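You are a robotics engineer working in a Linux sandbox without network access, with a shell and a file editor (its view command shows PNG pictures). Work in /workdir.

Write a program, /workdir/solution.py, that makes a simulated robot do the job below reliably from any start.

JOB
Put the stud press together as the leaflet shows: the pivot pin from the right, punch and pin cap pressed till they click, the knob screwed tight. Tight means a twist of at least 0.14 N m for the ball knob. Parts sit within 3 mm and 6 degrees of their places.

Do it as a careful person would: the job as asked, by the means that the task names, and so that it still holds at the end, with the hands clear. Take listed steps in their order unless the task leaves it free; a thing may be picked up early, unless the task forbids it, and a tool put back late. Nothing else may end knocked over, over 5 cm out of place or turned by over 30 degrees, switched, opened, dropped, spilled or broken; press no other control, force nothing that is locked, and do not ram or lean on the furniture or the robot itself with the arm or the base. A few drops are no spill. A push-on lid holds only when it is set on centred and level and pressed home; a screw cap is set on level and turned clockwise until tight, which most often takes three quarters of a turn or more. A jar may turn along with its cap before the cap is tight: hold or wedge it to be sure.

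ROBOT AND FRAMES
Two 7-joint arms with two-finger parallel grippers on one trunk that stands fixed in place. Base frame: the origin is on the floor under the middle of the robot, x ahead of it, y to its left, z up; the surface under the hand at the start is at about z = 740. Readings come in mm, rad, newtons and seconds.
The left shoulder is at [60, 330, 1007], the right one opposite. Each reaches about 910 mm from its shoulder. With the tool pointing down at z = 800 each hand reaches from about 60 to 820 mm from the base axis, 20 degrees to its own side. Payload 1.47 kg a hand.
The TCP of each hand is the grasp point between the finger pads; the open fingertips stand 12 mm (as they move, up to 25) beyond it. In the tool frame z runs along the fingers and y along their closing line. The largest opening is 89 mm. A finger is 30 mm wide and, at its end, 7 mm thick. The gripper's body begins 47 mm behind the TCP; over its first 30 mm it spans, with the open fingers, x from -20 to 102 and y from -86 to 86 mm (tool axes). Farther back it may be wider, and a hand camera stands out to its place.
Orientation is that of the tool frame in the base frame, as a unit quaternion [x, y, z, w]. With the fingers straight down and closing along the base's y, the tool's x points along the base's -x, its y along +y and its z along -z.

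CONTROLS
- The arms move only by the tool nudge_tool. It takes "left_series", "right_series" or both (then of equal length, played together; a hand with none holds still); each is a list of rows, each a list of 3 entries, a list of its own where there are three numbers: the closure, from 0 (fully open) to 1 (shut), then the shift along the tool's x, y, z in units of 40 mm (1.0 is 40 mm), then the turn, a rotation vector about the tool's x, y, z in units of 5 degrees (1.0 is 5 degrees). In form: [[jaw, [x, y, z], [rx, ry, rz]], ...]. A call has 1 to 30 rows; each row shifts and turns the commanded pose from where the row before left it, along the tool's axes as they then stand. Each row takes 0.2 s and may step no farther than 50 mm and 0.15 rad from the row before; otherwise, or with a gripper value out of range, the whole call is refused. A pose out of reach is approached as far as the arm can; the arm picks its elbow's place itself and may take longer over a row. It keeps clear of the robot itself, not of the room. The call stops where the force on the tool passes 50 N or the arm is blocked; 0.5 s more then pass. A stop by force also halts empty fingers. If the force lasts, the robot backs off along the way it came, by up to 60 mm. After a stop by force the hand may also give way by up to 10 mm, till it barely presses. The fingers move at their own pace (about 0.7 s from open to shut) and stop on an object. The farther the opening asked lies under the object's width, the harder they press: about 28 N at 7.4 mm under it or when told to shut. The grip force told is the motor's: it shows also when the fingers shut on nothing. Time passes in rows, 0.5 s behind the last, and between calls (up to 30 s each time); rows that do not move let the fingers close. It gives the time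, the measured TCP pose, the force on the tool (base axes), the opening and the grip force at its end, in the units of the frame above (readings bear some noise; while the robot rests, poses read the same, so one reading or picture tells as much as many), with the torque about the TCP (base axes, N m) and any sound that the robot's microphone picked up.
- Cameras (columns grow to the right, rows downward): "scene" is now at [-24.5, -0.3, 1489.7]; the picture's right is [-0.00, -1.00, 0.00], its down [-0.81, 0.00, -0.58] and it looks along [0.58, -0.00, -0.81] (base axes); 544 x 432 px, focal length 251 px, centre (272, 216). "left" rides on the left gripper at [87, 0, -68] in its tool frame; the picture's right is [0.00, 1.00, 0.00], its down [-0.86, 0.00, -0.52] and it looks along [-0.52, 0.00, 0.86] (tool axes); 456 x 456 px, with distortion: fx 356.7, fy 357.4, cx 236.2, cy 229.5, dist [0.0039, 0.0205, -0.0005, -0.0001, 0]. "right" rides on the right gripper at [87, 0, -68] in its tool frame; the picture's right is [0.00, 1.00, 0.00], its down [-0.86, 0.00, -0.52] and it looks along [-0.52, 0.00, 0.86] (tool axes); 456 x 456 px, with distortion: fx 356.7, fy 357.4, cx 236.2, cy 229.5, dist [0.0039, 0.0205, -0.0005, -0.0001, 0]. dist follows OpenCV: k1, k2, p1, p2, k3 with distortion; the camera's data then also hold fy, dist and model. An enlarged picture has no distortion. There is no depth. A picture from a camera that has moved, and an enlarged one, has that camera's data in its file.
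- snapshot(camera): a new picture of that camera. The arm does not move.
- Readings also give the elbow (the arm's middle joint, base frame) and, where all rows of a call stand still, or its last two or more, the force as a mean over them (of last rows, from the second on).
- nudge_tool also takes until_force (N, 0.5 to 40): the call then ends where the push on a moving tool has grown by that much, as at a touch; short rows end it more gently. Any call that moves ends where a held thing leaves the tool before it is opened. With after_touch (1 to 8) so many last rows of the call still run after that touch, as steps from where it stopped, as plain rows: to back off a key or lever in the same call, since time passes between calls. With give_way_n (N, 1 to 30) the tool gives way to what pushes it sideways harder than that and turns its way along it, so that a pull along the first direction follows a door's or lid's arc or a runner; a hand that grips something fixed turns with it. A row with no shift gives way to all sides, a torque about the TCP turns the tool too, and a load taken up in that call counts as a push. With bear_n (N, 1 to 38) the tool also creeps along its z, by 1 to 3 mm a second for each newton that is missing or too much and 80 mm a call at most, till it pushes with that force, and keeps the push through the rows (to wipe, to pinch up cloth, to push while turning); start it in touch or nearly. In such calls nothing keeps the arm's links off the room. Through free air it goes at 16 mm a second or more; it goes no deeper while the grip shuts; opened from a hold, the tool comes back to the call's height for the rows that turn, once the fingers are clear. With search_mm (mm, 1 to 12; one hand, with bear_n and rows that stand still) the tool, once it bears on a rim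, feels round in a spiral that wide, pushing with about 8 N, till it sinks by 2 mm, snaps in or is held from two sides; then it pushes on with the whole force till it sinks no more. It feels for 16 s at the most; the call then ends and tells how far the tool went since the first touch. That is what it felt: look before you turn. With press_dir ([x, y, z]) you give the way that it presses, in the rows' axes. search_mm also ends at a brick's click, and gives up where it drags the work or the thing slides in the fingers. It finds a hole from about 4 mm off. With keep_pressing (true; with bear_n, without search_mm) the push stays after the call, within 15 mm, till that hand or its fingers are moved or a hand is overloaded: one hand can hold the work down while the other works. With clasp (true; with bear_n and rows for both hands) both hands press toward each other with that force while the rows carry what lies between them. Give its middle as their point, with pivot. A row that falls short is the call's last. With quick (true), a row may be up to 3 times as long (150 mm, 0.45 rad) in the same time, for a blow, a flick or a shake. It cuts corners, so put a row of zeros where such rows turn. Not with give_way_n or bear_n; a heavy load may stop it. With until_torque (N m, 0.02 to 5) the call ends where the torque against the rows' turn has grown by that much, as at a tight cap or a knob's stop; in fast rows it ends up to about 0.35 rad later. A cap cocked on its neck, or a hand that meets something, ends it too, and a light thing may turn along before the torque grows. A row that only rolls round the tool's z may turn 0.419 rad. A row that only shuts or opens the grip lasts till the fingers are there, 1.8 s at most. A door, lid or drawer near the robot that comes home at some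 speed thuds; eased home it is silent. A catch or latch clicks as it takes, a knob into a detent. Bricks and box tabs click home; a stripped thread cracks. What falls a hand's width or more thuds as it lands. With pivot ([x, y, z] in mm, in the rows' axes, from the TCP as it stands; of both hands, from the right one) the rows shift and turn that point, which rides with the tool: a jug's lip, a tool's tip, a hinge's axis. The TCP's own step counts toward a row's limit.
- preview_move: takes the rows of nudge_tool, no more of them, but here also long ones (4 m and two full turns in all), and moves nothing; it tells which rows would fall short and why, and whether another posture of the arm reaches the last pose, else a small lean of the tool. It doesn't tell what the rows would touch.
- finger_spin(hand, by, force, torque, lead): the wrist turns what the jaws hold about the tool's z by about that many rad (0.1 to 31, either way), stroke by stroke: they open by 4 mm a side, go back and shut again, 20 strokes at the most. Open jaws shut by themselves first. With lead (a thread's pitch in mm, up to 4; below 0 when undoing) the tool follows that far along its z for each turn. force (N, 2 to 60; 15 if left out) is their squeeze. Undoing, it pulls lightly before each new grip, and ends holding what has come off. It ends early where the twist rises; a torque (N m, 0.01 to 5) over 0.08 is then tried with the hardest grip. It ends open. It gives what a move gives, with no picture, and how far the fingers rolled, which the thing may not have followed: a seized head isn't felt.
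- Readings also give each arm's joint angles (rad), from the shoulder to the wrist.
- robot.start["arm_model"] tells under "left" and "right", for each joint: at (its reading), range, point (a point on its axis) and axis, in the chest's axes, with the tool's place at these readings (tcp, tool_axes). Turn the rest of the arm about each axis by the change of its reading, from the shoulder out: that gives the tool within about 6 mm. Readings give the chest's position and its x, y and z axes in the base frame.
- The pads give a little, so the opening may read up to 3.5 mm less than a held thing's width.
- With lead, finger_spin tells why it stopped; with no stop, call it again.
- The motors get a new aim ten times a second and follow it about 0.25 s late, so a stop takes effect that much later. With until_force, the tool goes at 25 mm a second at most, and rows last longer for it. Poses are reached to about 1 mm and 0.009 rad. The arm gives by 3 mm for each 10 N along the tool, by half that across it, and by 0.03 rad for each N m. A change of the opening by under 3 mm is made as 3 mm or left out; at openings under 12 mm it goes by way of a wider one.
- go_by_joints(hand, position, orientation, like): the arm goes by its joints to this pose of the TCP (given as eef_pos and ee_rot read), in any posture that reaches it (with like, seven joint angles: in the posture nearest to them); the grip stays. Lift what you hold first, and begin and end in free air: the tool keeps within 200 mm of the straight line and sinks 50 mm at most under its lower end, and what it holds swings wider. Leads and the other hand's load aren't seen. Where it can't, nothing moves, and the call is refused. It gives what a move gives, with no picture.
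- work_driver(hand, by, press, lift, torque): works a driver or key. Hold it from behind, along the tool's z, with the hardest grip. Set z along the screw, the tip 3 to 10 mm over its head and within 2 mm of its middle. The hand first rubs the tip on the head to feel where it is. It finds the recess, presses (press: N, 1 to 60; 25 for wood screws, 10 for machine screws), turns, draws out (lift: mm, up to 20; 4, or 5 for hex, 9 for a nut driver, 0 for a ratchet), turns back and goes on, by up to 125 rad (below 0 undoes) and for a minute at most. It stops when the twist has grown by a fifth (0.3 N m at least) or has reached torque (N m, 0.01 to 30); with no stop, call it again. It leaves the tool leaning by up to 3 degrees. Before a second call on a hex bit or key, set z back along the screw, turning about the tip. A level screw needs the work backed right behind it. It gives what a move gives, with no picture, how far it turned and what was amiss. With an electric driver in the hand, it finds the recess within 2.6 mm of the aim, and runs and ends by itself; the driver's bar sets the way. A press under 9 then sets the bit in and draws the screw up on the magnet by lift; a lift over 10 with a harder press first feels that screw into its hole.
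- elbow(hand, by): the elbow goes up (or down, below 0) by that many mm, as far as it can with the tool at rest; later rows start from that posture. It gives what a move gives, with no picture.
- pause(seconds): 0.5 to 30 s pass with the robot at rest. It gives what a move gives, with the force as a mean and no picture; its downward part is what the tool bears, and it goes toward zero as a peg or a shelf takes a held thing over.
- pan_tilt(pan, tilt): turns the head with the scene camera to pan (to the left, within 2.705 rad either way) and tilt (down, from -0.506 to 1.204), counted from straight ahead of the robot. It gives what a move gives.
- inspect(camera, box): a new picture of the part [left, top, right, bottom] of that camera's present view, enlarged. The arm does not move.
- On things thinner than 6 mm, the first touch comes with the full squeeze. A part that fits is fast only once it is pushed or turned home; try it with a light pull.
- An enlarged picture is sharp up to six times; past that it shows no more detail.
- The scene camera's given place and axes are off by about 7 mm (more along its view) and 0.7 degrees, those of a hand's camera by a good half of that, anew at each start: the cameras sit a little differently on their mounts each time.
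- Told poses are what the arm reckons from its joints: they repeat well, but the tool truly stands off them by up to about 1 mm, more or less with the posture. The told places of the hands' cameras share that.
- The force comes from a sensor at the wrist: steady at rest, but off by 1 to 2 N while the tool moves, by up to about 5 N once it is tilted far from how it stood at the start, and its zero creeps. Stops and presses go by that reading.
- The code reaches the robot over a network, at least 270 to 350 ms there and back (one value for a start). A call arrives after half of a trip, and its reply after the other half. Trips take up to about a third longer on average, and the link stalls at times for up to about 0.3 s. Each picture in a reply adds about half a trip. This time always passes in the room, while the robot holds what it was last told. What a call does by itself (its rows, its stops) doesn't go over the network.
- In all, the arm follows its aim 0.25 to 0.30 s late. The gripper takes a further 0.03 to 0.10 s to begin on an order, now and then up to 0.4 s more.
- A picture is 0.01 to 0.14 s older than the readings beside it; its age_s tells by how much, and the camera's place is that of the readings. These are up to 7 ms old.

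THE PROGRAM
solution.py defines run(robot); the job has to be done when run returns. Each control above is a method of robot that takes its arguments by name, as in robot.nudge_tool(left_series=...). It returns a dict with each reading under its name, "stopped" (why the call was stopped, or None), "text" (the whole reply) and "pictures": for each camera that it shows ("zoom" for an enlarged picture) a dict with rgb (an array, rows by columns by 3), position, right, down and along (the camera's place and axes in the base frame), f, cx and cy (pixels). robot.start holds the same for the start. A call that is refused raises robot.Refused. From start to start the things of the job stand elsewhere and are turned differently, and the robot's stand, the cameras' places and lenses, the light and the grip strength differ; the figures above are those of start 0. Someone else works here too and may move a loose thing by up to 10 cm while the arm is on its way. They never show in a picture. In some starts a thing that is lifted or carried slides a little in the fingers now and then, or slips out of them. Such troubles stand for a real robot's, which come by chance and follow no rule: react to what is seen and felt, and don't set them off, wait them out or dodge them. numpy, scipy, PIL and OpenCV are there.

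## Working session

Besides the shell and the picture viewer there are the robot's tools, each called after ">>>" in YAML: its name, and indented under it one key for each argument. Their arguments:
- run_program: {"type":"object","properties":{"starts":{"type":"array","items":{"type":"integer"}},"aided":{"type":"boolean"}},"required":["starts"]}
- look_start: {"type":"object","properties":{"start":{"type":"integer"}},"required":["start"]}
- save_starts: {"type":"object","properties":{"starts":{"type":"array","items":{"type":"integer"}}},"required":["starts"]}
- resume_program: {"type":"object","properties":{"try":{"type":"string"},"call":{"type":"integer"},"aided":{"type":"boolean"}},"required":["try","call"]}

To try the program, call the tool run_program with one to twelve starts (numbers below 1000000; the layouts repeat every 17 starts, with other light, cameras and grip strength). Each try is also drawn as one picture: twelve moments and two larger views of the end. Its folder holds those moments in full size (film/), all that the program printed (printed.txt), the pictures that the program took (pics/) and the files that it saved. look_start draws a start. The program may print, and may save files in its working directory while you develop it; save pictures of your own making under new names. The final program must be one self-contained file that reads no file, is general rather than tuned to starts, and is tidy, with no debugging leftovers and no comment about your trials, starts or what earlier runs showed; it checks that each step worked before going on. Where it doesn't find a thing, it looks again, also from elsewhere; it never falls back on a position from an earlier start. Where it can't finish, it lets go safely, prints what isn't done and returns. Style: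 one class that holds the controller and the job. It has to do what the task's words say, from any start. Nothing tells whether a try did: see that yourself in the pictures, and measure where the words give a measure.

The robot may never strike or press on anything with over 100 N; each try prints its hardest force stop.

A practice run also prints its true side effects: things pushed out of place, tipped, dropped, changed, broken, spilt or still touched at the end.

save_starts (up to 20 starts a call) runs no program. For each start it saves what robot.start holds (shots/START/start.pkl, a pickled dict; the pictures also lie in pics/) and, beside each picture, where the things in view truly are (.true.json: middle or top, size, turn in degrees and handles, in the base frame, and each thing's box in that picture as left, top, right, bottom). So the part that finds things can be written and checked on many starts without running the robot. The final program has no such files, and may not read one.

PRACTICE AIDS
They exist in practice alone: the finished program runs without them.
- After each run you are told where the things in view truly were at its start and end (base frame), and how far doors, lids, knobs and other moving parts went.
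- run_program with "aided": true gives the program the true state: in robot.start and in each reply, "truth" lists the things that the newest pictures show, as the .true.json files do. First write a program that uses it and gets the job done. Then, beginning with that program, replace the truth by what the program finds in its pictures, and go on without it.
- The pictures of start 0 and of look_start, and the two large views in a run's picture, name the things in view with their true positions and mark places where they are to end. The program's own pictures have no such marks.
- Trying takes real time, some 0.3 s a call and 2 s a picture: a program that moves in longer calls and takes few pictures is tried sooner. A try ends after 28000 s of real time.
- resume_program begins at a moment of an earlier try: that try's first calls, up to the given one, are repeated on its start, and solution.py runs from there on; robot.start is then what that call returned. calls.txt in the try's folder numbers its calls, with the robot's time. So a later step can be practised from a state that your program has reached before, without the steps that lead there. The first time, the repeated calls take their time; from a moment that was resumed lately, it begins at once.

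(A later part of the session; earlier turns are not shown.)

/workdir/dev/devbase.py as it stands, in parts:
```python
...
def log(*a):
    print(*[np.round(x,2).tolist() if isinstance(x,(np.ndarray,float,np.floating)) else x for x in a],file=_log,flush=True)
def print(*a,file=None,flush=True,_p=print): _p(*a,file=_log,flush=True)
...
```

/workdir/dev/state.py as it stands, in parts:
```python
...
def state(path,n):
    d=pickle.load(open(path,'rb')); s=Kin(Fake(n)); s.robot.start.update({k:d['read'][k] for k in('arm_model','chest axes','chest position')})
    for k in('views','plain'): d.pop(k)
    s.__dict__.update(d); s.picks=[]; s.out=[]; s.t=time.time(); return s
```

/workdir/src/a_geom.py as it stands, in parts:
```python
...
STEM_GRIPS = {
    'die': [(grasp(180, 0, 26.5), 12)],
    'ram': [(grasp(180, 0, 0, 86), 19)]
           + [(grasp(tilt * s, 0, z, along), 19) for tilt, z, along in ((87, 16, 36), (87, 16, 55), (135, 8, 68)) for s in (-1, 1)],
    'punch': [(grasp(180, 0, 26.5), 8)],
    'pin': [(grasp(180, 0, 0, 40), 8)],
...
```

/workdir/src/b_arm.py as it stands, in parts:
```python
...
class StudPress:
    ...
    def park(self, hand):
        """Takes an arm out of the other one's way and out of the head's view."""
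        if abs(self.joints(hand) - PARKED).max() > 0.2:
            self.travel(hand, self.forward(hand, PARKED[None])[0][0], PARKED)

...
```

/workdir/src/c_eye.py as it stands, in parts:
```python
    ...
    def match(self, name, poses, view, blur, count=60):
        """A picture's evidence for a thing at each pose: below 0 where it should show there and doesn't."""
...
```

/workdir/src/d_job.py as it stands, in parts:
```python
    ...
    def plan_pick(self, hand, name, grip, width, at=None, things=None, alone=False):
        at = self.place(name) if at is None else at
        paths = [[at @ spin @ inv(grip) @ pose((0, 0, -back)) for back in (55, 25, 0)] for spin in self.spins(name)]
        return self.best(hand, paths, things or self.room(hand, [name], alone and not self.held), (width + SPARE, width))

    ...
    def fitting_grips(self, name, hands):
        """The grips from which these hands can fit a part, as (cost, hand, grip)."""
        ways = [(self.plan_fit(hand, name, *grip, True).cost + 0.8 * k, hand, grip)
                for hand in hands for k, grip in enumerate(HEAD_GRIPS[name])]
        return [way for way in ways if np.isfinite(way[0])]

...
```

```bash
cd /workdir && cat dev/devbase.py dev/e8.py dev/build.sh dev/kinsim.py dev/state.py dev/sum.sh dev/l.sh dev/sub.py dev/kinrand.py dev/replay.py; ls runs | tail -20
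```

```text
import time as _time, pickle as _pickle
from PIL import Image as _Image
_T0=_time.time()
NAMES={'press frame':'frame','cup die':'die','return spring':'spring','press ram':'ram','stud punch':'punch','press lever':'lever','pivot pin':'pin','pin cap':'cap','ball knob':'knob'}
_log=open('log.txt','a')
def log(*a):
    print(*[np.round(x,2).tolist() if isinstance(x,(np.ndarray,float,np.floating)) else x for x in a],file=_log,flush=True)
def print(*a,file=None,flush=True,_p=print): _p(*a,file=_log,flush=True)
class Dev(StudPress):
    def call(self,control,**k):
        self.n=getattr(self,'n',0)+1
        try: r=super().call(control,**k)
        except self.robot.Refused as e:
            log(f'#{self.n}',control,'REFUSED',e); self.n-=1; raise
        hs=[k['hand']] if 'hand' in k else [h for h in self.hands if h+'_series' in k]
        for h in hs:
            known=('time','left_','right_','chest','head pan','left joints','right joints')
            extra=[l for l in r['text'].split('\n') if not l.startswith(known)]
            log(f'#{self.n} t{r["time"]:.0f}',control[:5],h[0],self.tool(h)[:3,3].round(1),'w',self.width(h),'F',self.force(h).round(1),{a:np.round(b,2).tolist() for a,b in k.items() if a not in('hand','position','orientation','like','left_series','right_series')} or '',
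                ('dq',round(float(abs(self.joints(h)-k['like']).max()),2),self.joints(h).round(1).tolist()) if 'like' in k else '',' | '.join(extra))
        for h in self.hands:
            p=self.tool(h)[:3,3]; o=self.__dict__.setdefault('lastp',{}).get(h,p); self.lastp[h]=p
            if h not in hs and control=='nudge_tool' and norm(p-o)>1.2: log('   idle',h[0],p.round(1),'moved',(p-o).round(1),'F',self.force(h).round(1))
        if not hs: log(f'#{self.n}',control,k.get('camera',''))
        for t in r.get('truth',[]):
            self.truth=getattr(self,'truth',{}); self.truth[t['name']]=t
        return r
    def note(self,*a):
        try: self.note_(*a)
        except Exception as e: log('NOTE FAILED',repr(e))
    def note_(self,name,views,at,rough,fine,ev,sh):
        m=lambda T: carry(T,MIDDLES[name]); self.k=getattr(self,'k',0)+1
        t=[t for n,t in getattr(self,'truth',{}).items() if NAMES.get(n)==name]
        log(f'  M{self.k}',name,''.join(v.camera[0] for v in views),'at',fine[:3,3].round(1),'ax',fine[:3,2].round(3).tolist(),'d',(m(fine)-m(at)).round(1),round(float(angle(at[:3,2],fine[:3,2])),1),'r-f',round(float(norm(m(fine)-m(rough))),1),'ev',ev,'sh',sh if sh is not ev else '',
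            ('true',(np.array(t[0]['centre'])-self.S0[:3,3]).tolist(),t[0]['tilt']) if t and hasattr(self,'S0') else '')
        ims=[]
        for v in views[-4:]:
            im=np.clip(v.rgb-2,0,255).astype(np.uint8).copy(); E=self.eye(v)
            for nm,T,col in ((name,fine,(255,0,255)),('frame',self.frame,(0,255,255)))[:1 if name=='frame' else 2]:
                p=carry(T,outline(LOOKS[nm][0],(inv(T)@E)[:3,3],1.0)[0]); p=p[cover(p,E[:3,3],self.screens(v,nm)+(solids(SHAPES[name],fine) if nm=='frame' and name!='frame' else []),1.5)==0]
                u=project(v,carry(inv(E),p)); u=np.round(u[inside(v,u)]).astype(int); im[u[:,1],u[:,0]]=col
            if im.shape[0]>500:
                u=project(v,carry(inv(E),m(fine))).astype(int); im=np.array(_Image.fromarray(im).crop((u[0]-220,u[1]-220,u[0]+220,u[1]+220)))
            ims.append(np.pad(im,((0,456-im.shape[0]),(0,0),(0,0))))
        if ims: _Image.fromarray(np.hstack(ims)).save(f'M{self.k:02d}_{name}.jpg',quality=92)
    def checkpoint(self,name):
        dump(self,f's_{name}.pkl'); log('CHECKPOINT',name,self.n,round(_time.time()-_T0),'cpu',round(_time.process_time()),'MB',__import__('resource').getrusage(0).ru_maxrss//1024)
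    def true_station(self):
        self.truth={t['name']:t for t in self.robot.start['truth']}
        c=self.truth['press frame']['centre']; return pose((c[0]-10,c[1],749))
    def true_pos(self,name):
        t=[t for n,t in self.truth.items() if NAMES.get(n)==name][0]
        return np.array(t['centre'])-self.S0[:3,3],t['yaw'],t['tilt']
    def see(self,name=None,box=None):
        if box is None:
            r=self.call('snapshot',camera='scene')
        else: r=self.call('inspect',camera='scene',box=box)
        if name: log('  TRUE',name,*self.true_pos(name))
    def zoom(self,cam,point,radius):
        if cam=='scene':
            p=self.robot.start['pictures']['scene']; C=np.eye(4); C[:3,:3]=np.c_[p['right'],p['down'],p['along']]; C[:3,3]=p['position']; C=inv(self.S0)@C; W,H=544,432
        else: p=self.robot.start['pictures'][cam]; C=self.tool(cam)@CAMERA; W=H=456
        x,y,z=carry(inv(C),np.array([point],float))[0]; u,v,r=p['cx']+p['f']*x/z,p['cy']+p['f']*y/z,p['f']*radius/z
        b=[int(np.clip(a,0,m)) for a,m in zip((u-r,v-r,u+r,v+r),(W,H,W,H))]
        return self.call('inspect',camera=cam,box=b)
    def true_parts(self):
        self.parts=dict(SOCKETS)
        for n,(h,turn) in {'ram':(10,(0,0,0)),'spring':(0,DOWN),'cap':(0,DOWN),'knob':(0,DOWN)}.items():
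            self.parts[n]=pose(self.true_pos(n)[0]*[1,1,0]+[0,0,h],turn)
        c,yaw,_=self.true_pos('lever')
        self.parts['lever']=pose((c[0],c[1],10),(0,0,yaw+90))@pose((83.5,0,0),(0,180,0))
def pack(v):
    d=dict(vars(v)); d['maps']={}; d.pop('image'); d['rgb']=cv2.imencode('.png',np.clip(v.rgb-1.5,0,255).astype(np.uint8))[1]; return d
def dump(s,name):
    d={k:v for k,v in s.__dict__.items() if k not in('robot','read','templates','sightings','views','plain')}
    d['read']={k:v for k,v in s.read.items() if k!='pictures'}; d['views']=[pack(v) for v in s.views]
    d['plain']={k:pack(v) for k,v in s.plain.items()}
    _pickle.dump(d,open(name,'wb'))

def unpack(d):
    v=SimpleNamespace(**d); v.rgb=cv2.imdecode(v.rgb,1).astype(np.float32)+2; v.image=np.sqrt(v.rgb*(120/np.median(v.rgb)))*16; return v
def resumed(robot,path):
    d=_pickle.load(open(path,'rb')); now=dict(robot.start)
    robot.start.update({k:d['read'][k] for k in('arm_model','chest axes','chest position')}); robot.start['pictures']={}
    s=Dev(robot); s.__dict__.update(d); s.n0=s.n; s.k=0; s.views=[unpack(v) for v in s.views]; s.plain={k:unpack(v) for k,v in s.plain.items()}
    return s
def run(robot):
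    s=Dev(robot)
    if 'truth' in robot.start: s.S0=s.true_station()
    s.run()
#!/bin/bash
# dev build: sources + dev helpers + given experiment
cd /workdir; cat src/[a-y]_*.py dev/devbase.py "$@" > solution.py; python3 -m py_compile solution.py
import sys,time
exec(open('/workdir/dev/offl.py').read())
class Kin(StudPress):
    """kinematics only; vision is perfect"""
    def setq(s,h,q,T=None):
        T=s.station[h]@(s.forward(h,q[None])[0][0] if T is None else T)
        s.read[h+'_joint angles']=q.tolist(); s.read[h+'_eef_pos']=T[:3,3].tolist(); s.read[h+'_ee_rot']=Rotation.from_matrix(T[:3,:3]).as_quat().tolist()
    def ik(s,h,T,q):
        lim=s.limits; s.limits=lambda h: np.transpose(s.robot.start['arm_model'][h]['range'])+np.array([[0.05],[-0.05]])
        q2,e=s.inverse(h,T[None],q[None],25); del s.limits
        if e[0]==0: print('   IK MISS',h,T[:3,3].round()); 
        return q2[0]
    def call(s,c,**k):
        s.n=getattr(s,'n',0)+1; stop=None
        if c=='go_by_joints':
            h=k['hand']; T=np.eye(4); T[:3,:3]=Rotation.from_quat(k['orientation']).as_matrix(); T[:3,3]=k['position']; T=inv(s.station[h])@T
            s.setq(h,s.ik(h,T,np.array(k['like'])),T)
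        elif c=='nudge_tool':
            for h in s.hands:
                for jaw,d,r in k.get(h+'_series',[]):
                    T=s.tool(h)@pose(np.array(d)*40,np.array(r)*5); s.setq(h,s.ik(h,T,s.joints(h)),T)
                    s.read[h+'_grip_width']=max(89*(1-jaw),s.want.get(h,0))
            if 'left_series' in k and 'right_series' in k: s.clicks+=1
        elif c=='finger_spin': stop='twist'
        return dict(stopped=stop,text='')
    want={}
    def pick(s,h,name,grip,width):
        i=[i for i,g in enumerate(HEAD_GRIPS[name]+STEM_GRIPS.get(name,[])) if g[0] is grip]
        s.picks.append(h[0]+str(i[0])); s.want={**s.want,h:width}; super().pick(h,name,grip,width)
    def lay_down(s,h): n=s.held[h][0]; super().lay_down(h); s.picks.append('v%s'%s.parts[n][:2,3].round().astype(int).tolist())
    def let_go(s,h,back=50): s.want={**s.want,h:0}; super().let_go(h,back)
    def force(s,h): return np.zeros(3)
    def twist(s,h): return 1
    def measure(s,name,*a,**k): return np.ones(1)
    def check(s,name,short=0): s.parts[name]=s.goals[name]
    def survey(s): pass
    def follow_frame(s): pass
    def lose(s,name,t): raise RuntimeError(t)
    def checkpoint(s,name): s.out.append(f"{name}:{''.join(s.picks)}:{time.time()-s.t:.0f}"); s.t=time.time(); s.picks=[]
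    def route(s,h,g,m):
        t=time.time(); w=super().route(h,g,m)
        if time.time()-t>5: print('   slow route',h,len(w),round(time.time()-t,1))
        return w
def kin(n):
    s=Kin(Fake(n)); t=truth(n); c=t['press frame']['centre']; S=s.S0=pose((c[0]-10,c[1],749)); s.station=dict.fromkeys(s.station,S); s.picks=[]; s.out=[]; s.t=time.time()
    s.parts,s.leaflet=pickle.load(open('/workdir/dev/layouts.pkl','rb'))[n]; s.ready=True
    s.parts={k:s.settled(k,v) for k,v in s.parts.items()}
    for h in s.hands: s.open_to(h,89); s.park(h)
    return s
V=False
if __name__=='__main__':
    for n in map(int,sys.argv[1:]):
        s=kin(n); t0=time.time(); s.assemble(); s.clear()
        print(n,' '.join(s.out),s.n,round(time.time()-t0),flush=True)
# offline: load a checkpoint of a run into a Kin robot
import sys
_a=sys.argv; sys.argv=['x']; __name__='x'
exec(open('/workdir/dev/kinsim.py').read()); sys.argv=_a
def state(path,n):
    d=pickle.load(open(path,'rb')); s=Kin(Fake(n)); s.robot.start.update({k:d['read'][k] for k in('arm_model','chest axes','chest position')})
    for k in('views','plain'): d.pop(k)
    s.__dict__.update(d); s.picks=[]; s.out=[]; s.t=time.time(); return s
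#!/bin/bash
# summary of a batch
for d in /workdir/runs/$1*; do echo "== $(basename $d) $(tail -n 3 $d/printed.txt | cut -c1-200)"; grep -E "^At the|CHECKP|While|Not fitted|put together|twist|FAILED|TORQUES|crack|thud|REFUSED" $d/log.txt | sed 's/CHECKPOINT \([a-z]*\) \([0-9]*\) .*MB \([0-9]*\)/\1@\2/; s/^#\([0-9]*\) .*finge.*stopped:/#\1 spin:/; s/ go_by_joints REFUSED.*/REF/; s/   idle.*moved/idle/' | cut -c1-160 | tr '\n' ';'; echo " MB $(grep CHECKP $d/log.txt | tail -1 | sed 's/.*MB//')"; done
#!/bin/bash
# compact log: l.sh run from [to]
F="$2" W=${W:-230} /workdir/dev/last.sh $1 | grep -v "go_by.*dq[0-9.]*$" | sed "s/{'until_force': \([0-9.]*\)}/uf\1/; s/stopped in row/st/; s/ r-f [0-9.]*//; s/nudge //; s/: force$//" | awk -v to="${3:-NEVER}" 'NR>2 && $0 ~ to {exit} {print}'
def sub(p,*pairs):
    s=open(p).read()
    for a,b in pairs:
        assert s.count(a)==1,(p,a,s.count(a))
        s=s.replace(a,b)
    open(p,'w').write(s)
def between(p,a,b):
    s=open(p).read(); i=s.index(a); return s[i:s.index(b,i)]
# random displaced / fallen parts: can they be fetched?
exec(open('/workdir/dev/kinsim.py').read().split("V=False")[0])
seed=int(sys.argv[1]); rng=np.random.default_rng(seed); ORDER=list(SHAPES); t0=time.time()
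while time.time()-t0<float(sys.argv[2]):
    n=rng.integers(17); name=rng.choice(sys.argv[3:] or ORDER); s=kin(n)
    for k in ORDER[:ORDER.index(name)]:
        if not(name=='pin' and k=='lever'): s.parts[k]=GOALS[k]
    mid=carry(s.parts.pop(name),MIDDLES[name])
    while True:
        a,r=rng.uniform(0,6.3),rng.uniform(0,100); spot=mid[:2]+r*np.array([np.cos(a),np.sin(a)])
        rests=s.resting(name,spot[None],[rng.uniform(0,360)]); k=rng.integers(len(rests)); at=rests[k]; tilt=LOOKS[name][3][k]
        if name=='ram' and tilt in(65,45): continue
        P=carry(at,skin(solids(SHAPES[name]),4))
        obst=[t for t in s.fixtures() if t[2][1]<200]+solids(NEIGHBOURS+s.leaflet)
        if distance(P,obst).min()>12 and distance(P,solids(BOARD)).min()>-0.6: break
    s.parts[name]=at; t=time.time()
    try: s.fetch(name,{'lever':['left'],'cap':['left'],'pin':['right']}.get(name,s.hands)); r='ok'
    except RuntimeError as e: r='FAIL '+str(e)
    print(name,tilt,r,'L',n,spot.round().tolist(),'yaw',round(np.degrees(np.arctan2(at[1,0],at[0,0]))),'gap',round(float(distance(P,obst).min())),''.join(s.picks),round(time.time()-t),flush=True)
# offline: re-run measure() on saved pictures
exec(open('/workdir/dev/offl.py').read())
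class Re(StudPress):
    def body(s,hand,posture=None,margin=0): return solids(sum(gripper(s.width(hand)),[]),s.tool(hand))
    def look(s,camera,*a,**k): return picture(camera,s.pics[camera],sum((moved(s.body(h),s.station[h]) for h in s.hands),[]))
    def note(s,name,views,at,rough,fine,ev,sh): s.last=(views,at,rough,fine,ev,sh)
    def load(s,run,ids,widths):
        s.pics={}
        for cam,i in ids.items():
            d=json.load(open(f'/workdir/runs/{run}/pics/{i:03d}_zoom.json')); d['rgb']=np.array(Image.open(f'/workdir/runs/{run}/pics/{i:03d}_zoom.png').convert('RGB')); s.pics[cam]=d
            if cam!='scene':
                T=picture(cam,d).told@inv(CAMERA); s.read[cam+'_eef_pos']=T[:3,3]; s.read[cam+'_ee_rot']=Rotation.from_matrix(T[:3,:3]).as_quat(); s.read[cam+'_grip_width']=widths[cam]
def restate(run,name):
    d=pickle.load(open(f'/workdir/runs/{run}/s_{name}.pkl','rb')); s=Re(Fake(0))
    for k in('views','plain'): d.pop(k)
    s.__dict__.update(d); return s
037_start10
037_start16
037_start4
038_start34
038_start35
038_start37
038_start43
038_start47
038_start48
039_start34
039_start35
039_start37
039_start43
039_start47
039_start48
040_start34
040_start35
040_start37
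040_start47
040_start48
```

```bash
cd /workdir && cat dev/last.sh; dev/sum.sh 040; W=200 dev/l.sh 040_start34 "CHECKPOINT spring" "CHECKPOINT ram" | grep -v "uf4" | cut -c1-200 | head -70
```

```text
#!/bin/bash
# usage: last.sh [run-dir-prefix] ; env A=1 shows all moves, W width, F=from pattern
d=$(ls -d /workdir/runs/${1}* | tail -1); echo $d
python3 - "$d" <<'PY'
import sys,re,os
d=sys.argv[1]; A=os.environ.get('A'); W=int(os.environ.get('W',250)); F=os.environ.get('F'); N=int(os.environ.get('N',400))
on=not F; n=0
for l in open(d+'/log.txt'):
    l=l.rstrip()
    if F and re.search(F,l): on=True
    if not on or re.match(r'#\d+ (inspect|snapshot)|   idle',l): continue
    m=re.search(r"\('dq', ([\d.]+), \[.*\]\)",l)
    l=re.sub(r"\('dq', ([\d.]+), \[.*\]\)",r'dq\1',l)
    if not A and (re.search(r'dq0\.[01]\d*$',l) or re.search(r'nudge .*F \[[^\]]*\]$',l)): continue
    l=re.sub(r'; the commanded pose now lies.*','',l).replace('the force on the tool changed by as much as was asked','force').replace(' (left hand)','').replace(' (right hand)','')
    print(re.sub(r'  +',' ',l.replace(', ',' '))[:W]); n+=1
    if n>=N: break
PY
tail -3 $d/printed.txt
== 040_start34 
die@85;spring@125;At the ram: the ram slipped out.;At the ram: the ram doesn't go in.;ram@318;#365REF;punch@396;lever@494;cap@545;#590 spin: the twist at the wrist rose to the torque asked for;twist 0.22 33.6;knob@599;The stud press is put together.;TORQUES -1 [np.float64(-0.14), np.float64(-0.21), np.float64(-0.2), np.float64(-0.21), np.float64(-0.2), np.float64(-0.21), np.float64(-0.2), np.float64(-0.18),; MB  733
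== 040_start35 
die@84;At the spring: the spring is no longer where it was.;spring@166;ram@236;punch@304;lever@401;At the cap: no free way for the left arm.;#427REF;#428REF;#432REF;cap@466;#505 spin: the twist at the wrist rose to the torque asked for;twist 0.23 33.3;knob@514;The stud press is put together.;TORQUES 1 [np.float64(0.13), np.float64(0.19), np.float64(0.23), np.float64(0.21), np.float64(0.19), np.float64(0.19), np.float64(0.22), np.float64(0.25), np.fl; MB  669
== 040_start37 
die@98;spring@133;ram@182;punch@253;lever@341;cap@390;At the knob: the knob is no longer where it was.;#485 spin: the twist at the wrist rose to the torque asked for;twist 0.21 33.2;knob@494;The stud press is put together.;TORQUES 1 [np.float64(0.11), np.float64(0.19), np.float64(0.23), np.float64(0.23), np.float64(0.22), np.float64(0.2), np.float64(0.21), np.float64(0.2), np.floa; MB  679
== 040_start47 
At the die: the left hand missed the die.;At the die: the left hand missed the die.;At the die: the left hand missed the die.;At the die: the left hand missed the die.;At the die: the left hand missed the die.;At the die: the left hand missed the die.;Not fitted: die, spring, ram, punch, lever, pin, cap, knob.; MB 
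== 040_start48 
die@88;spring@128;At the ram: no room to lay the ram down.;At the ram: the ram doesn't go in.;At the ram: the ram doesn't go in.;At the ram: no room to fit the ram.;At the ram: no room to fit the ram.;At the ram: no room to fit the ram.;#448 t793 nudge l [-27.2, 98.6, 105.8] w 39.6 F [-0.1, -0.1, 0.2]   heard: thud;Not fitted: ram, punch, lever, pin, cap, knob.; MB  643
/workdir/runs/040_start34
CHECKPOINT spring 125 420 cpu 90 MB 657
 M16 frame s at [-0.1 -0.1 -0.0] ax [-0.0 0.0 1.0] d [0.0 -0.0 -0.0] 0.0 ev [0.36] sh [0.91] ('true' [10.0 0.0 108.0] 0)
 M17 ram l at [46.5 150.9 10.0] ax [-0.001 -0.001 1.0] d [0.5 0.1 0.0] 0.1 ev [0.33] sh [0.91] ('true' [46.0 151.0 48.0] 0)
#138 t254 l [46.2 151.0 96.2] w 30.7 F [0.5 -0.0 0.1] uf7
#140 t257 l [45.7 151.3 151.5] w 0.0 F [0.1 0.1 -0.1] st 3: the held thing left the tool; the commanded pose is now the measured one
At the ram: the ram slipped out.
#142 t260 l [45.6 151.2 196.5] w 11.9 F [-0.2 0.2 -0.3] uf12
#143 t263 r [-124.7 -382.6 421.0] w 88.7 F [0.1 0.2 -0.2] uf12
 M18 frame s at [-0.1 -0.1 -0.0] ax [-0.0 0.0 1.0] d [-0.0 0.0 -0.0] 0.0 ev [0.37] sh [0.91] ('true' [10.0 0.0 108.0] 0)
 M19 spring srl at [0.6 -0.9 158.8] ax [-0.001 -0.007 -1.0] d [0.6 -0.7 0.3] 0.4 ev [0.12 -0.0 -0.0] sh [0.88 0.0 0.0] ('true' [0.0 0.0 171.0] 180)
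 M20 frame s at [-0.1 -0.1 -0.0] ax [-0.0 0.0 1.0] d [-0.0 0.0 -0.0] 0.0 ev [0.37] sh [0.9] ('true' [10.0 0.0 108.0] 0)
 M21 ram at [0.0 0.0 0.0] ax [0.0 0.0 1.0] d [0.0 0.0 0.0] 0.0 ev [0.0] sh ('true' [45.0 151.0 48.0] 0)
 M22 ram sllrr at [45.8 150.2 9.8] ax [-0.005 0.001 1.0] d [0.0 0.0 0.0] 0.0 ev [0.26 0.27 0.5 -0.0 -0.0] sh ('true' [45.0 151.0 48.0] 0)
 M23 ram l at [45.5 150.3 10.0] ax [-0.0 -0.0 1.0] d [-0.0 -0.0 0.0] 0.0 ev [0.36] sh [0.9] ('true' [45.0 151.0 48.0] 0)
#190 t338 l [45.5 150.2 96.3] w 30.7 F [0.5 -0.3 0.1] uf7
 M24 ram lr at [-35.3 -85.7 284.7] ax [0.081 0.994 0.076] d [-1.9 -0.3 -2.2] 6.3 ev [0.26 0.23] sh [0.9 0.86] ('true' [-32.0 -48.0 287.0] 86)
#203 t360 r [-37.8 -111.5 283.3] w 40.0 F [-0.3 0.2 0.3] uf7
 M25 ram srl at [-1.0 0.1 295.9] ax [0.14 -0.014 -0.99] d [4.3 -0.9 -0.2] 8.1 ev [0.02 0.14 0.25] sh [0.81 0.8 0.92] ('true' [5.0 0.0 258.0] 172)
 M26 ram srl at [0.0 0.0 276.2] ax [0.001 -0.001 -1.0] d [0.2 0.2 -0.2] 0.1 ev [0.11 0.13 0.33] sh [0.88 0.8 0.93] ('true' [0.0 0.0 238.0] 180)
At the ram: the ram doesn't go in.
#281 t479 l [41.5 199.1 221.9] w 30.4 F [0.4 -0.2 0.2] uf12
#282 t485 r [2.9 0.9 313.3] w 27.5 F [-0.6 -0.0 -1.8] uf8
 M27 frame s at [-1.4 0.4 -0.0] ax [-0.0 0.0 1.0] d [-1.2 0.3 -0.0] 0.0 ev [0.36] sh [0.93] ('true' [9.0 1.0 108.0] 0)
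 M28 spring srl at [-0.9 -0.2 158.6] ax [0.005 -0.007 -1.0] d [0.4 -0.5 0.1] 0.5 ev [0.09 -0.0 -0.0] sh [0.86 0.0 0.0] ('true' [-2.0 0.0 171.0] 180)
 M29 frame s at [-1.4 0.5 -0.0] ax [-0.0 0.0 1.0] d [-0.0 0.0 -0.0] 0.0 ev [0.36] sh [0.94] ('true' [9.0 1.0 108.0] 0)
 M30 spring srl at [-2.0 0.1 158.0] ax [-0.008 -0.021 -1.0] d [-0.5 -0.0 -0.5] 1.3 ev [0.0 -0.0 0.3] sh [0.4 0.0 0.69] ('true' [-2.0 0.0 171.0] 180)
 M31 frame s at [-1.3 0.4 -0.0] ax [-0.0 0.0 1.0] d [0.1 -0.0 -0.0] 0.0 ev [0.36] sh [0.9] ('true' [9.0 1.0 108.0] 0)
 M32 ram srl at [-5.4 -1.7 295.5] ax [0.009 -0.005 -1.0] d [-1.0 -1.2 -0.7] 0.7 ev [0.1 0.25 0.24] sh [0.88 0.88 0.98] ('true' [-5.0 -2.0 257.0] 179)
 M33 ram srl at [-1.2 0.7 276.7] ax [0.004 -0.002 -1.0] d [-0.2 0.2 0.1] 0.2 ev [0.16 0.23 0.35] sh [0.87 0.9 0.92] ('true' [-1.0 1.0 239.0] 180)
 M34 ram srl at [-1.1 0.6 184.3] ax [0.004 -0.003 -1.0] d [0.4 0.0 -0.2] 0.3 ev [0.04 0.12 0.13] sh [0.88 0.71 0.85] ('true' [-1.0 1.0 146.0] 180)
```

```bash
cd /workdir && A=1 W=200 dev/l.sh 040_start34 "M26 ram" "M27 frame" | cut -c1-110 | head -70; grep -n "NOTE\|no free way" -B12 runs/040_start35/log.txt | cut -c1-200 | head -40
```

```text
/workdir/runs/040_start34
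 M26 ram srl at [0.0 0.0 276.2] ax [0.001 -0.001 -1.0] d [0.2 0.2 -0.2] 0.1 ev [0.11 0.13 0.33] sh [0.88 0.8 0
#221 t388 r [4.4 -0.4 302.2] w 27.5 F [-0.6 -0.3 -2.0]
#222 t395 r [3.7 -0.7 256.7] w 27.5 F [-0.1 0.4 -1.6] uf4
#223 t401 r [3.4 -1.0 220.5] w 27.5 F [-0.1 0.3 -1.8] uf4 st 27
#224 t402 r [3.6 -1.1 221.7] w 27.5 F [-2.3 0.9 -2.9]
#225 t403 r [4.0 -1.1 222.7] w 27.5 F [-1.5 0.5 -1.8] uf4 st 4
#226 t404 r [3.9 -0.9 222.2] w 27.5 F [-0.9 0.4 -1.5]
#227 t406 r [3.3 -0.7 217.6] w 27.5 F [-0.3 -0.0 -2.0] uf4 st 5
#228 t407 r [3.6 -0.3 220.0] w 27.5 F [-2.7 -0.1 -2.2]
#229 t409 r [3.7 -0.5 220.4] w 27.5 F [-3.7 -0.8 -0.9] uf4 st 3
#230 t410 r [3.6 -0.3 219.6] w 27.5 F [-1.8 0.0 -0.5]
#231 t412 r [3.2 -0.6 215.9] w 27.5 F [0.1 1.0 -2.5] uf4 st 5
#232 t413 r [3.1 -0.5 216.3] w 27.5 F [1.4 2.7 -5.8]
#233 t414 r [3.1 -0.7 216.3] w 27.5 F [0.3 1.3 -2.4] uf4 st 5
#234 t416 r [3.0 -0.7 216.3] w 27.5 F [2.7 1.3 -5.0]
#235 t417 r [3.2 -0.1 216.1] w 27.5 F [0.7 -0.0 -2.5] uf4 st 4
#236 t418 r [2.9 -0.6 216.2] w 27.5 F [3.1 0.3 -5.7]
#237 t420 r [3.0 -0.7 216.2] w 27.5 F [0.9 -0.3 -1.9] uf4 st 5
#238 t421 r [2.8 -0.9 216.3] w 27.5 F [4.1 2.2 -5.0]
#239 t423 r [2.8 -0.8 215.9] w 27.5 F [3.3 0.1 -2.0] uf4 st 4
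#240 t424 r [2.7 -0.4 216.1] w 27.5 F [5.6 0.1 -5.2]
#241 t426 r [2.7 -0.4 216.1] w 27.5 F [3.2 0.1 -1.8] uf4 st 4
#242 t426 r [2.7 -0.3 216.3] w 27.5 F [4.5 1.0 -5.3]
#243 t428 r [2.8 -0.4 216.2] w 27.5 F [1.3 0.2 -2.0] uf4 st 4
#244 t429 r [2.7 -0.6 216.3] w 27.5 F [5.1 1.0 -5.3]
#245 t431 r [2.6 -0.8 216.1] w 27.5 F [2.8 0.5 -2.9] uf4 st 5
#246 t432 r [2.6 -0.6 216.3] w 27.5 F [4.1 -1.6 -5.2]
#247 t434 r [2.5 -0.4 216.4] w 27.5 F [2.2 -1.3 -1.9] uf4 st 4
#248 t434 r [2.5 -0.2 216.4] w 27.5 F [3.6 0.7 -4.2]
#249 t436 r [2.4 -0.4 214.5] w 27.5 F [3.0 0.9 -4.4] uf4 st 4
#250 t437 r [0.9 -0.8 214.8] w 27.5 F [5.9 0.7 -8.4]
#251 t439 r [0.6 -0.7 215.0] w 27.5 F [0.2 -2.3 -1.2] uf4 st 6
#252 t440 r [1.1 0.9 215.2] w 27.5 F [-4.4 -3.2 -4.4]
#253 t442 r [1.2 1.0 215.2] w 27.5 F [-5.4 -4.4 0.1] uf4 st 3
#254 t443 r [1.3 0.5 215.7] w 27.5 F [-3.3 1.1 -2.9]
#255 t444 r [1.1 0.3 215.9] w 27.5 F [0.2 -0.5 -1.9] uf4 st 4
#256 t445 r [1.7 1.2 217.6] w 27.5 F [-3.1 -2.0 -1.7]
#257 t446 r [1.7 1.2 217.8] w 27.5 F [-0.6 -0.4 -2.1] uf4 st 3
#258 t448 r [1.8 0.9 217.7] w 27.5 F [-7.7 0.2 1.0]
#259 t449 r [1.9 0.8 217.9] w 27.5 F [-0.7 -0.5 -1.7] uf4 st 3
#260 t450 r [1.2 0.4 218.0] w 27.5 F [1.9 1.9 -2.3]
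#261 t452 r [1.3 0.1 215.4] w 27.5 F [0.8 0.5 -2.3] uf4 st 5
#262 t453 r [1.4 1.1 216.0] w 27.5 F [-3.9 -0.7 -4.0]
#263 t454 r [1.5 1.1 216.1] w 27.5 F [-3.2 -0.6 -1.7] uf4 st 3
#264 t455 r [1.7 0.3 216.3] w 27.5 F [-4.3 3.6 -3.0]
#265 t457 r [1.7 0.1 216.0] w 27.5 F [-1.3 0.1 -2.1] uf4 st 3
#266 t458 r [1.4 1.0 218.5] w 27.5 F [1.1 -0.5 -1.7]
#267 t460 r [1.3 1.0 214.9] w 27.5 F [0.4 -0.0 -2.5] uf4 st 5
#268 t461 r [1.4 0.9 215.0] w 27.5 F [-6.6 0.1 -5.1]
#269 t462 r [1.5 0.9 215.5] w 27.5 F [-0.7 -0.3 -2.6] uf4 st 3
#270 t463 r [1.5 -0.2 216.1] w 27.5 F [2.7 4.5 -6.5]
#271 t465 r [1.4 -0.4 216.0] w 27.5 F [1.2 2.5 -2.7] uf4 st 5
#272 t466 r [2.0 1.3 218.5] w 27.5 F [-1.3 0.8 -2.1]
#273 t468 r [1.9 0.9 217.8] w 27.5 F [-1.1 0.4 -2.0] uf4 st 3
#274 t468 r [2.0 0.3 217.2] w 27.5 F [-5.9 2.2 0.1]
#275 t470 r [2.1 -0.0 217.3] w 27.5 F [-0.3 0.2 -1.6] uf4 st 4
#276 t471 r [1.3 -0.4 218.1] w 27.5 F [3.9 0.8 -4.1]
#277 t473 r [1.2 0.1 216.5] w 27.5 F [3.3 0.8 -4.4] uf4 st 4
#278 t474 r [2.2 1.3 219.0] w 27.5 F [-3.7 -2.8 -0.8]
#279 t475 r [2.1 1.2 217.7] w 27.5 F [-2.2 -0.8 -2.0] uf4 st 4
#280 t476 r [2.1 0.1 218.1] w 27.5 F [-3.0 3.5 -2.1]
At the ram: the ram doesn't go in.
#281 t479 l [41.5 199.1 221.9] w 30.4 F [0.4 -0.2 0.2] uf12
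#282 t485 r [2.9 0.9 313.3] w 27.5 F [-0.6 -0.0 -1.8] uf8
474-#402 t691 go_by r [40.1, -180.9, 206.8] w 31.7 F [0.3, 0.6, 0.3]  ('dq', 0.02, [0.2, 0.3, -0.5, 2.3, 1.4, 1.8, 1.3]) 
475-#403 t693 go_by r [-108.1, -141.7, 307.0] w 31.7 F [-0.2, 0.2, -0.1]  ('dq', 0.19, [0.4, -0.1, -0.4, 2.2, 0.9, 1.9, 0.4]) 
476-#404 t695 go_by r [-189.2, -219.0, 352.0] w 31.7 F [-0.2, 0.0, -0.2]  ('dq', 0.04, [0.8, -0.5, -0.6, 2.2, 0.3, 2.0, -0.5]) 
477-#405 t697 go_by r [-169.8, -331.8, 378.9] w 31.7 F [0.2, 0.3, -0.4]  ('dq', 0.03, [1.1, -0.9, -0.6, 2.1, -0.2, 2.1, -1.5]) 
478-#406 t699 go_by r [-76.8, -433.1, 374.5] w 31.7 F [0.4, 0.6, -0.3]  ('dq', 0.12, [1.4, -1.2, -0.7, 2.0, -0.7, 2.1, -2.4]) 
479-#407 t701 go_by l [-65.2, 83.4, 383.3] w 23.1 F [0.1, 0.3, 0.0]  ('dq', 0.03, [0.8, -0.4, -0.0, 2.0, -0.2, 1.5, 0.0]) 
480-#408 t703 go_by l [-91.2, 200.5, 449.8] w 23.1 F [0.0, 0.6, -0.6]  ('dq', 0.05, [1.0, -0.7, -0.2, 2.0, -0.4, 1.7, -0.8]) 
481-#409 t705 go_by l [-98.0, 322.7, 449.3] w 23.1 F [0.1, 0.1, -0.5]  ('dq', 0.05, [1.2, -1.0, -0.4, 2.0, -0.6, 1.9, -1.6]) 
482-#410 t707 go_by l [-76.0, 411.2, 374.3] w 23.1 F [0.2, 0.3, -0.2]  ('dq', 0.12, [1.4, -1.2, -0.7, 2.0, -0.7, 2.1, -2.4]) 
483-#411 inspect scene
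484-  M43 frame s at [-1.2, -1.4, -0.0] ax [-0.0, 0.0, 1.0] d [-0.3, 0.2, -0.0] 0.0 r-f 0.6 ev [0.3] sh [0.96] ('true', [9.0, -1.0, 108.0], 0)
485-#412 t712 nudge l [-76.0, 411.2, 374.6] w 30.4 F [0.2, 0.2, -0.3]   
486:At the cap: no free way for the left arm.
```

```bash
cd /workdir && W=170 dev/l.sh 040_start48 "CHECKPOINT spring" "At the ram: the ram doesn" | grep -v "uf4" | cut -c1-190 | head -50
cat > /tmp/t1.py <<'E'
exec(open('/workdir/dev/state.py').read())
s=state('/workdir/runs/040_start48/s_spring.pkl',14)
for h in s.hands: s.park(h)
print(s.parts['ram'][:3,3], [ (t[1][:3,3].round(),t[2]) for t in s.leaflet])
for k in range(3): print([(round(c,2),h) for c,h,g in s.fitting_grips('ram',s.hands)])
for h in s.hands:
    print(h,[round(s.plan_pick(h,'ram',*g,alone=True).cost,2) for g in STEM_GRIPS['ram']])
E
OMP_NUM_THREADS=1 timeout 500 python3 /tmp/t1.py
```

```text
/workdir/runs/040_start48
CHECKPOINT spring 128 405 cpu 91 MB 643
 M16 frame s at [0.0 -0.1 -0.0] ax [-0.0 0.0 1.0] d [-0.0 0.0 -0.0] 0.0 ev [0.36] sh [0.92] ('true' [10.0 0.0 108.0] 0)
 M17 ram r at [159.8 -9.7 1.0] ax [-0.001 -0.001 1.0] d [-0.5 0.2 0.0] 0.1 ev [0.29] sh [0.92] ('true' [160.0 -10.0 39.0] 0)
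#143 t263 r [159.3 -15.9 74.4] w 30.7 F [-0.5 0.3 0.0] uf7
 M18 ram lr at [-28.6 9.8 219.2] ax [-0.009 -0.086 0.996] d [1.0 -1.3 1.6] 0.5 ev [0.24 0.08] sh [0.84 0.55] ('true' [-30.0 8.0 255.0] 5)
#156 t286 l [-44.0 7.2 254.6] w 31.1 F [-0.2 -0.2 0.3] uf7
 M19 ram lr at [-28.6 -11.8 252.1] ax [-0.004 -0.059 0.998] d [1.2 2.5 -2.0] 0.5 ev [0.24 0.19] sh [0.75 0.83] ('true' [-29.0 -14.0 290.0] 4)
#172 t317 r [-28.8 -16.7 338.5] w 31.1 F [0.1 -0.2 0.2] uf7
 M20 ram lr at [-30.1 13.9 204.9] ax [-0.001 -0.176 0.984] d [-0.2 -0.7 0.5] 0.3 ev [0.38 0.16] sh [0.77 0.91] ('true' [-30.0 8.0 242.0] 10)
#189 t347 l [-45.9 7.8 239.5] w 30.7 F [0.1 -0.2 0.4] uf7
#197 t370 l [0.8 126.9 38.2] w 18.9 F [-0.2 -0.2 -2.0] uf3
#198 t373 l [0.6 126.5 26.3] w 18.9 F [-0.0 -0.2 -2.1] uf3 st 9
 M21 ram l at [17.5 157.4 12.2] ax [-0.49 -0.87 -0.051] d [-0.6 -0.4 0.0] 0.6 ev [0.27] sh [0.8] ('true' [-1.0 126.0 12.0] 93)
#206 t386 l [-0.1 126.5 26.2] w 30.7 F [0.0 -0.3 0.5] uf7
 M22 ram lr at [-29.1 -14.4 253.5] ax [0.001 -0.052 0.999] d [1.2 0.1 -0.4] 0.3 ev [0.26 0.13] sh [0.76 0.77] ('true' [-29.0 -16.0 291.0] 3)
#217 t404 r [-28.7 -19.3 339.8] w 30.3 F [0.2 -0.1 -0.0] uf7
 M23 ram lr at [-30.5 14.7 205.1] ax [-0.002 -0.18 0.984] d [-0.8 -0.4 0.3] 0.4 ev [0.36 0.16] sh [0.78 0.92] ('true' [-31.0 8.0 242.0] 10)
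#233 t433 l [-46.1 7.9 240.0] w 30.7 F [-0.1 -0.1 0.5] uf7
 M24 ram lr at [-29.3 -13.7 253.3] ax [0.005 -0.056 0.998] d [0.8 0.6 -0.8] 0.3 ev [0.26 0.19] sh [0.64 0.76] ('true' [-29.0 -16.0 291.0] 4)
#247 t460 r [-27.8 -18.6 339.4] w 30.3 F [0.3 -0.1 -0.0] uf7
At the ram: no room to lay the ram down.
#251 t467 r [-26.7 -19.2 372.5] w 18.9 F [0.1 -0.3 -2.3] uf8
#252 t470 l [-30.3 95.0 291.0] w 30.7 F [0.1 -0.4 0.2] uf12
 M25 frame s at [0.0 -0.1 -0.0] ax [-0.0 0.0 1.0] d [0.0 0.0 -0.0] 0.0 ev [0.36] sh [0.91] ('true' [10.0 0.0 108.0] 0)
 M26 spring srl at [0.1 -0.9 158.5] ax [0.008 0.001 -1.0] d [-0.0 -0.8 -0.0] 0.4 ev [0.1 -0.0 -0.0] sh [0.85 0.0 0.0] ('true' [-1.0 0.0 171.0] 0)
 M27 frame s at [0.0 -0.1 -0.0] ax [-0.0 0.0 1.0] d [-0.0 -0.1 -0.0] 0.0 ev [0.36] sh [0.9] ('true' [10.0 0.0 108.0] 0)
 M28 ram lr at [-30.3 84.7 284.6] ax [0.005 -0.994 0.107] d [-0.8 -1.3 -1.3] 6.1 ev [0.33 0.29] sh [0.73 0.71] ('true' [-30.0 47.0 288.0] 84)
#271 t504 l [-30.8 110.0 281.8] w 40.0 F [0.1 -0.3 0.3] uf7
 M29 ram srl at [-1.7 -1.2 299.7] ax [0.068 0.02 -0.997] d [0.8 -0.0 1.3] 3.7 ev [-0.06 -0.08 0.04] sh [0.33 0.17 0.52] ('true' [16.0 3.0 264.0] 158)
 M30 ram srl at [1.0 0.1 277.6] ax [-0.015 -0.001 -1.0] d [0.5 -0.4 1.8] 0.9 ev [-0.12 -0.1 0.05] sh [0.4 0.2 0.59] ('true' [30.0 8.0 256.0] 131)
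[160.19  -9.98   1.  ] [(array([270., 260., 123.]), array([  0.5, 210. , 148.5,   0. ])), (array([322., 257.,  31.]), array([ 73.5, 210. ,  40. ,   0. ])), (array([338., 256., 121.]), array([ 40., 210.,  50.,   0.]))]
[]
[]
[]
left [inf, inf, inf, inf, inf, np.float64(1.19), np.float64(0.99)]
right [np.float64(0.53), inf, inf, inf, inf, np.float64(0.57), np.float64(0.39)]
```

```bash
cd /workdir && python3 - <<'E'
import re,glob,collections,numpy as np
st=collections.defaultdict(list)
for f in glob.glob('runs/0[34][0789]_*/log.txt'):
    for l in open(f):
        m=re.match(r'  M\d+ (\w+) (\w+) at .* ev \[(.*?)\] sh \[',l)
        if m and m[1]!='frame' and len(m[2])>1:
            ev=[float(x) for x in m[3].split(',')]; st[m[1],m[2]].append((round(max(ev),2),round(sum(ev),2)))
for k,v in sorted(st.items()): print(k,len(v),'max',sorted(x[0] for x in v)[:8],'sum',sorted(x[1] for x in v)[:8],'med',np.median([x[1] for x in v]))
E
```

```text
('cap', 'srl') 18 max [0.37, 0.37, 0.39, 0.4, 0.42, 0.43, 0.43, 0.43] sum [0.51, 0.63, 0.68, 0.69, 0.7, 0.74, 0.74, 0.75] med 0.765
('die', 'lr') 6 max [0.59, 0.6, 0.6, 0.61, 0.61, 0.61] sum [1.05, 1.07, 1.09, 1.12, 1.12, 1.12] med 1.105
('die', 'srl') 30 max [0.17, 0.19, 0.24, 0.25, 0.26, 0.31, 0.31, 0.34] sum [0.29, 0.33, 0.42, 0.42, 0.43, 0.43, 0.45, 0.48] med 0.71
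('knob', 'srl') 20 max [0.25, 0.39, 0.39, 0.42, 0.45, 0.45, 0.46, 0.47] sum [0.32, 0.56, 0.56, 0.61, 0.62, 0.64, 0.68, 0.69] med 0.735
('lever', 'srl') 49 max [0.04, 0.05, 0.06, 0.08, 0.13, 0.14, 0.15, 0.15] sum [-0.08, -0.07, -0.02, 0.0, 0.32, 0.32, 0.33, 0.36] med 0.44
('pin', 'srl') 29 max [0.19, 0.19, 0.19, 0.21, 0.22, 0.22, 0.22, 0.24] sum [0.22, 0.29, 0.34, 0.35, 0.36, 0.37, 0.38, 0.39] med 0.46
('punch', 'lr') 18 max [0.18, 0.19, 0.2, 0.21, 0.23, 0.25, 0.26, 0.26] sum [0.29, 0.32, 0.32, 0.38, 0.39, 0.42, 0.45, 0.48] med 0.485
('punch', 'srl') 18 max [0.12, 0.15, 0.15, 0.16, 0.16, 0.18, 0.19, 0.21] sum [0.16, 0.16, 0.17, 0.18, 0.2, 0.22, 0.22, 0.22] med 0.37
('ram', 'lr') 16 max [0.19, 0.21, 0.22, 0.24, 0.24, 0.26, 0.26, 0.26] sum [0.32, 0.33, 0.35, 0.39, 0.4, 0.43, 0.45, 0.49] med 0.505
('ram', 'srl') 33 max [0.04, 0.05, 0.05, 0.12, 0.12, 0.13, 0.13, 0.13] sum [-0.17, -0.14, -0.1, -0.08, 0.29, 0.3, 0.31, 0.32] med 0.53
('spring', 'srl') 40 max [0.07, 0.09, 0.1, 0.11, 0.12, 0.12, 0.13, 0.13] sum [0.07, 0.09, 0.1, 0.11, 0.12, 0.12, 0.13, 0.13] med 0.515
```

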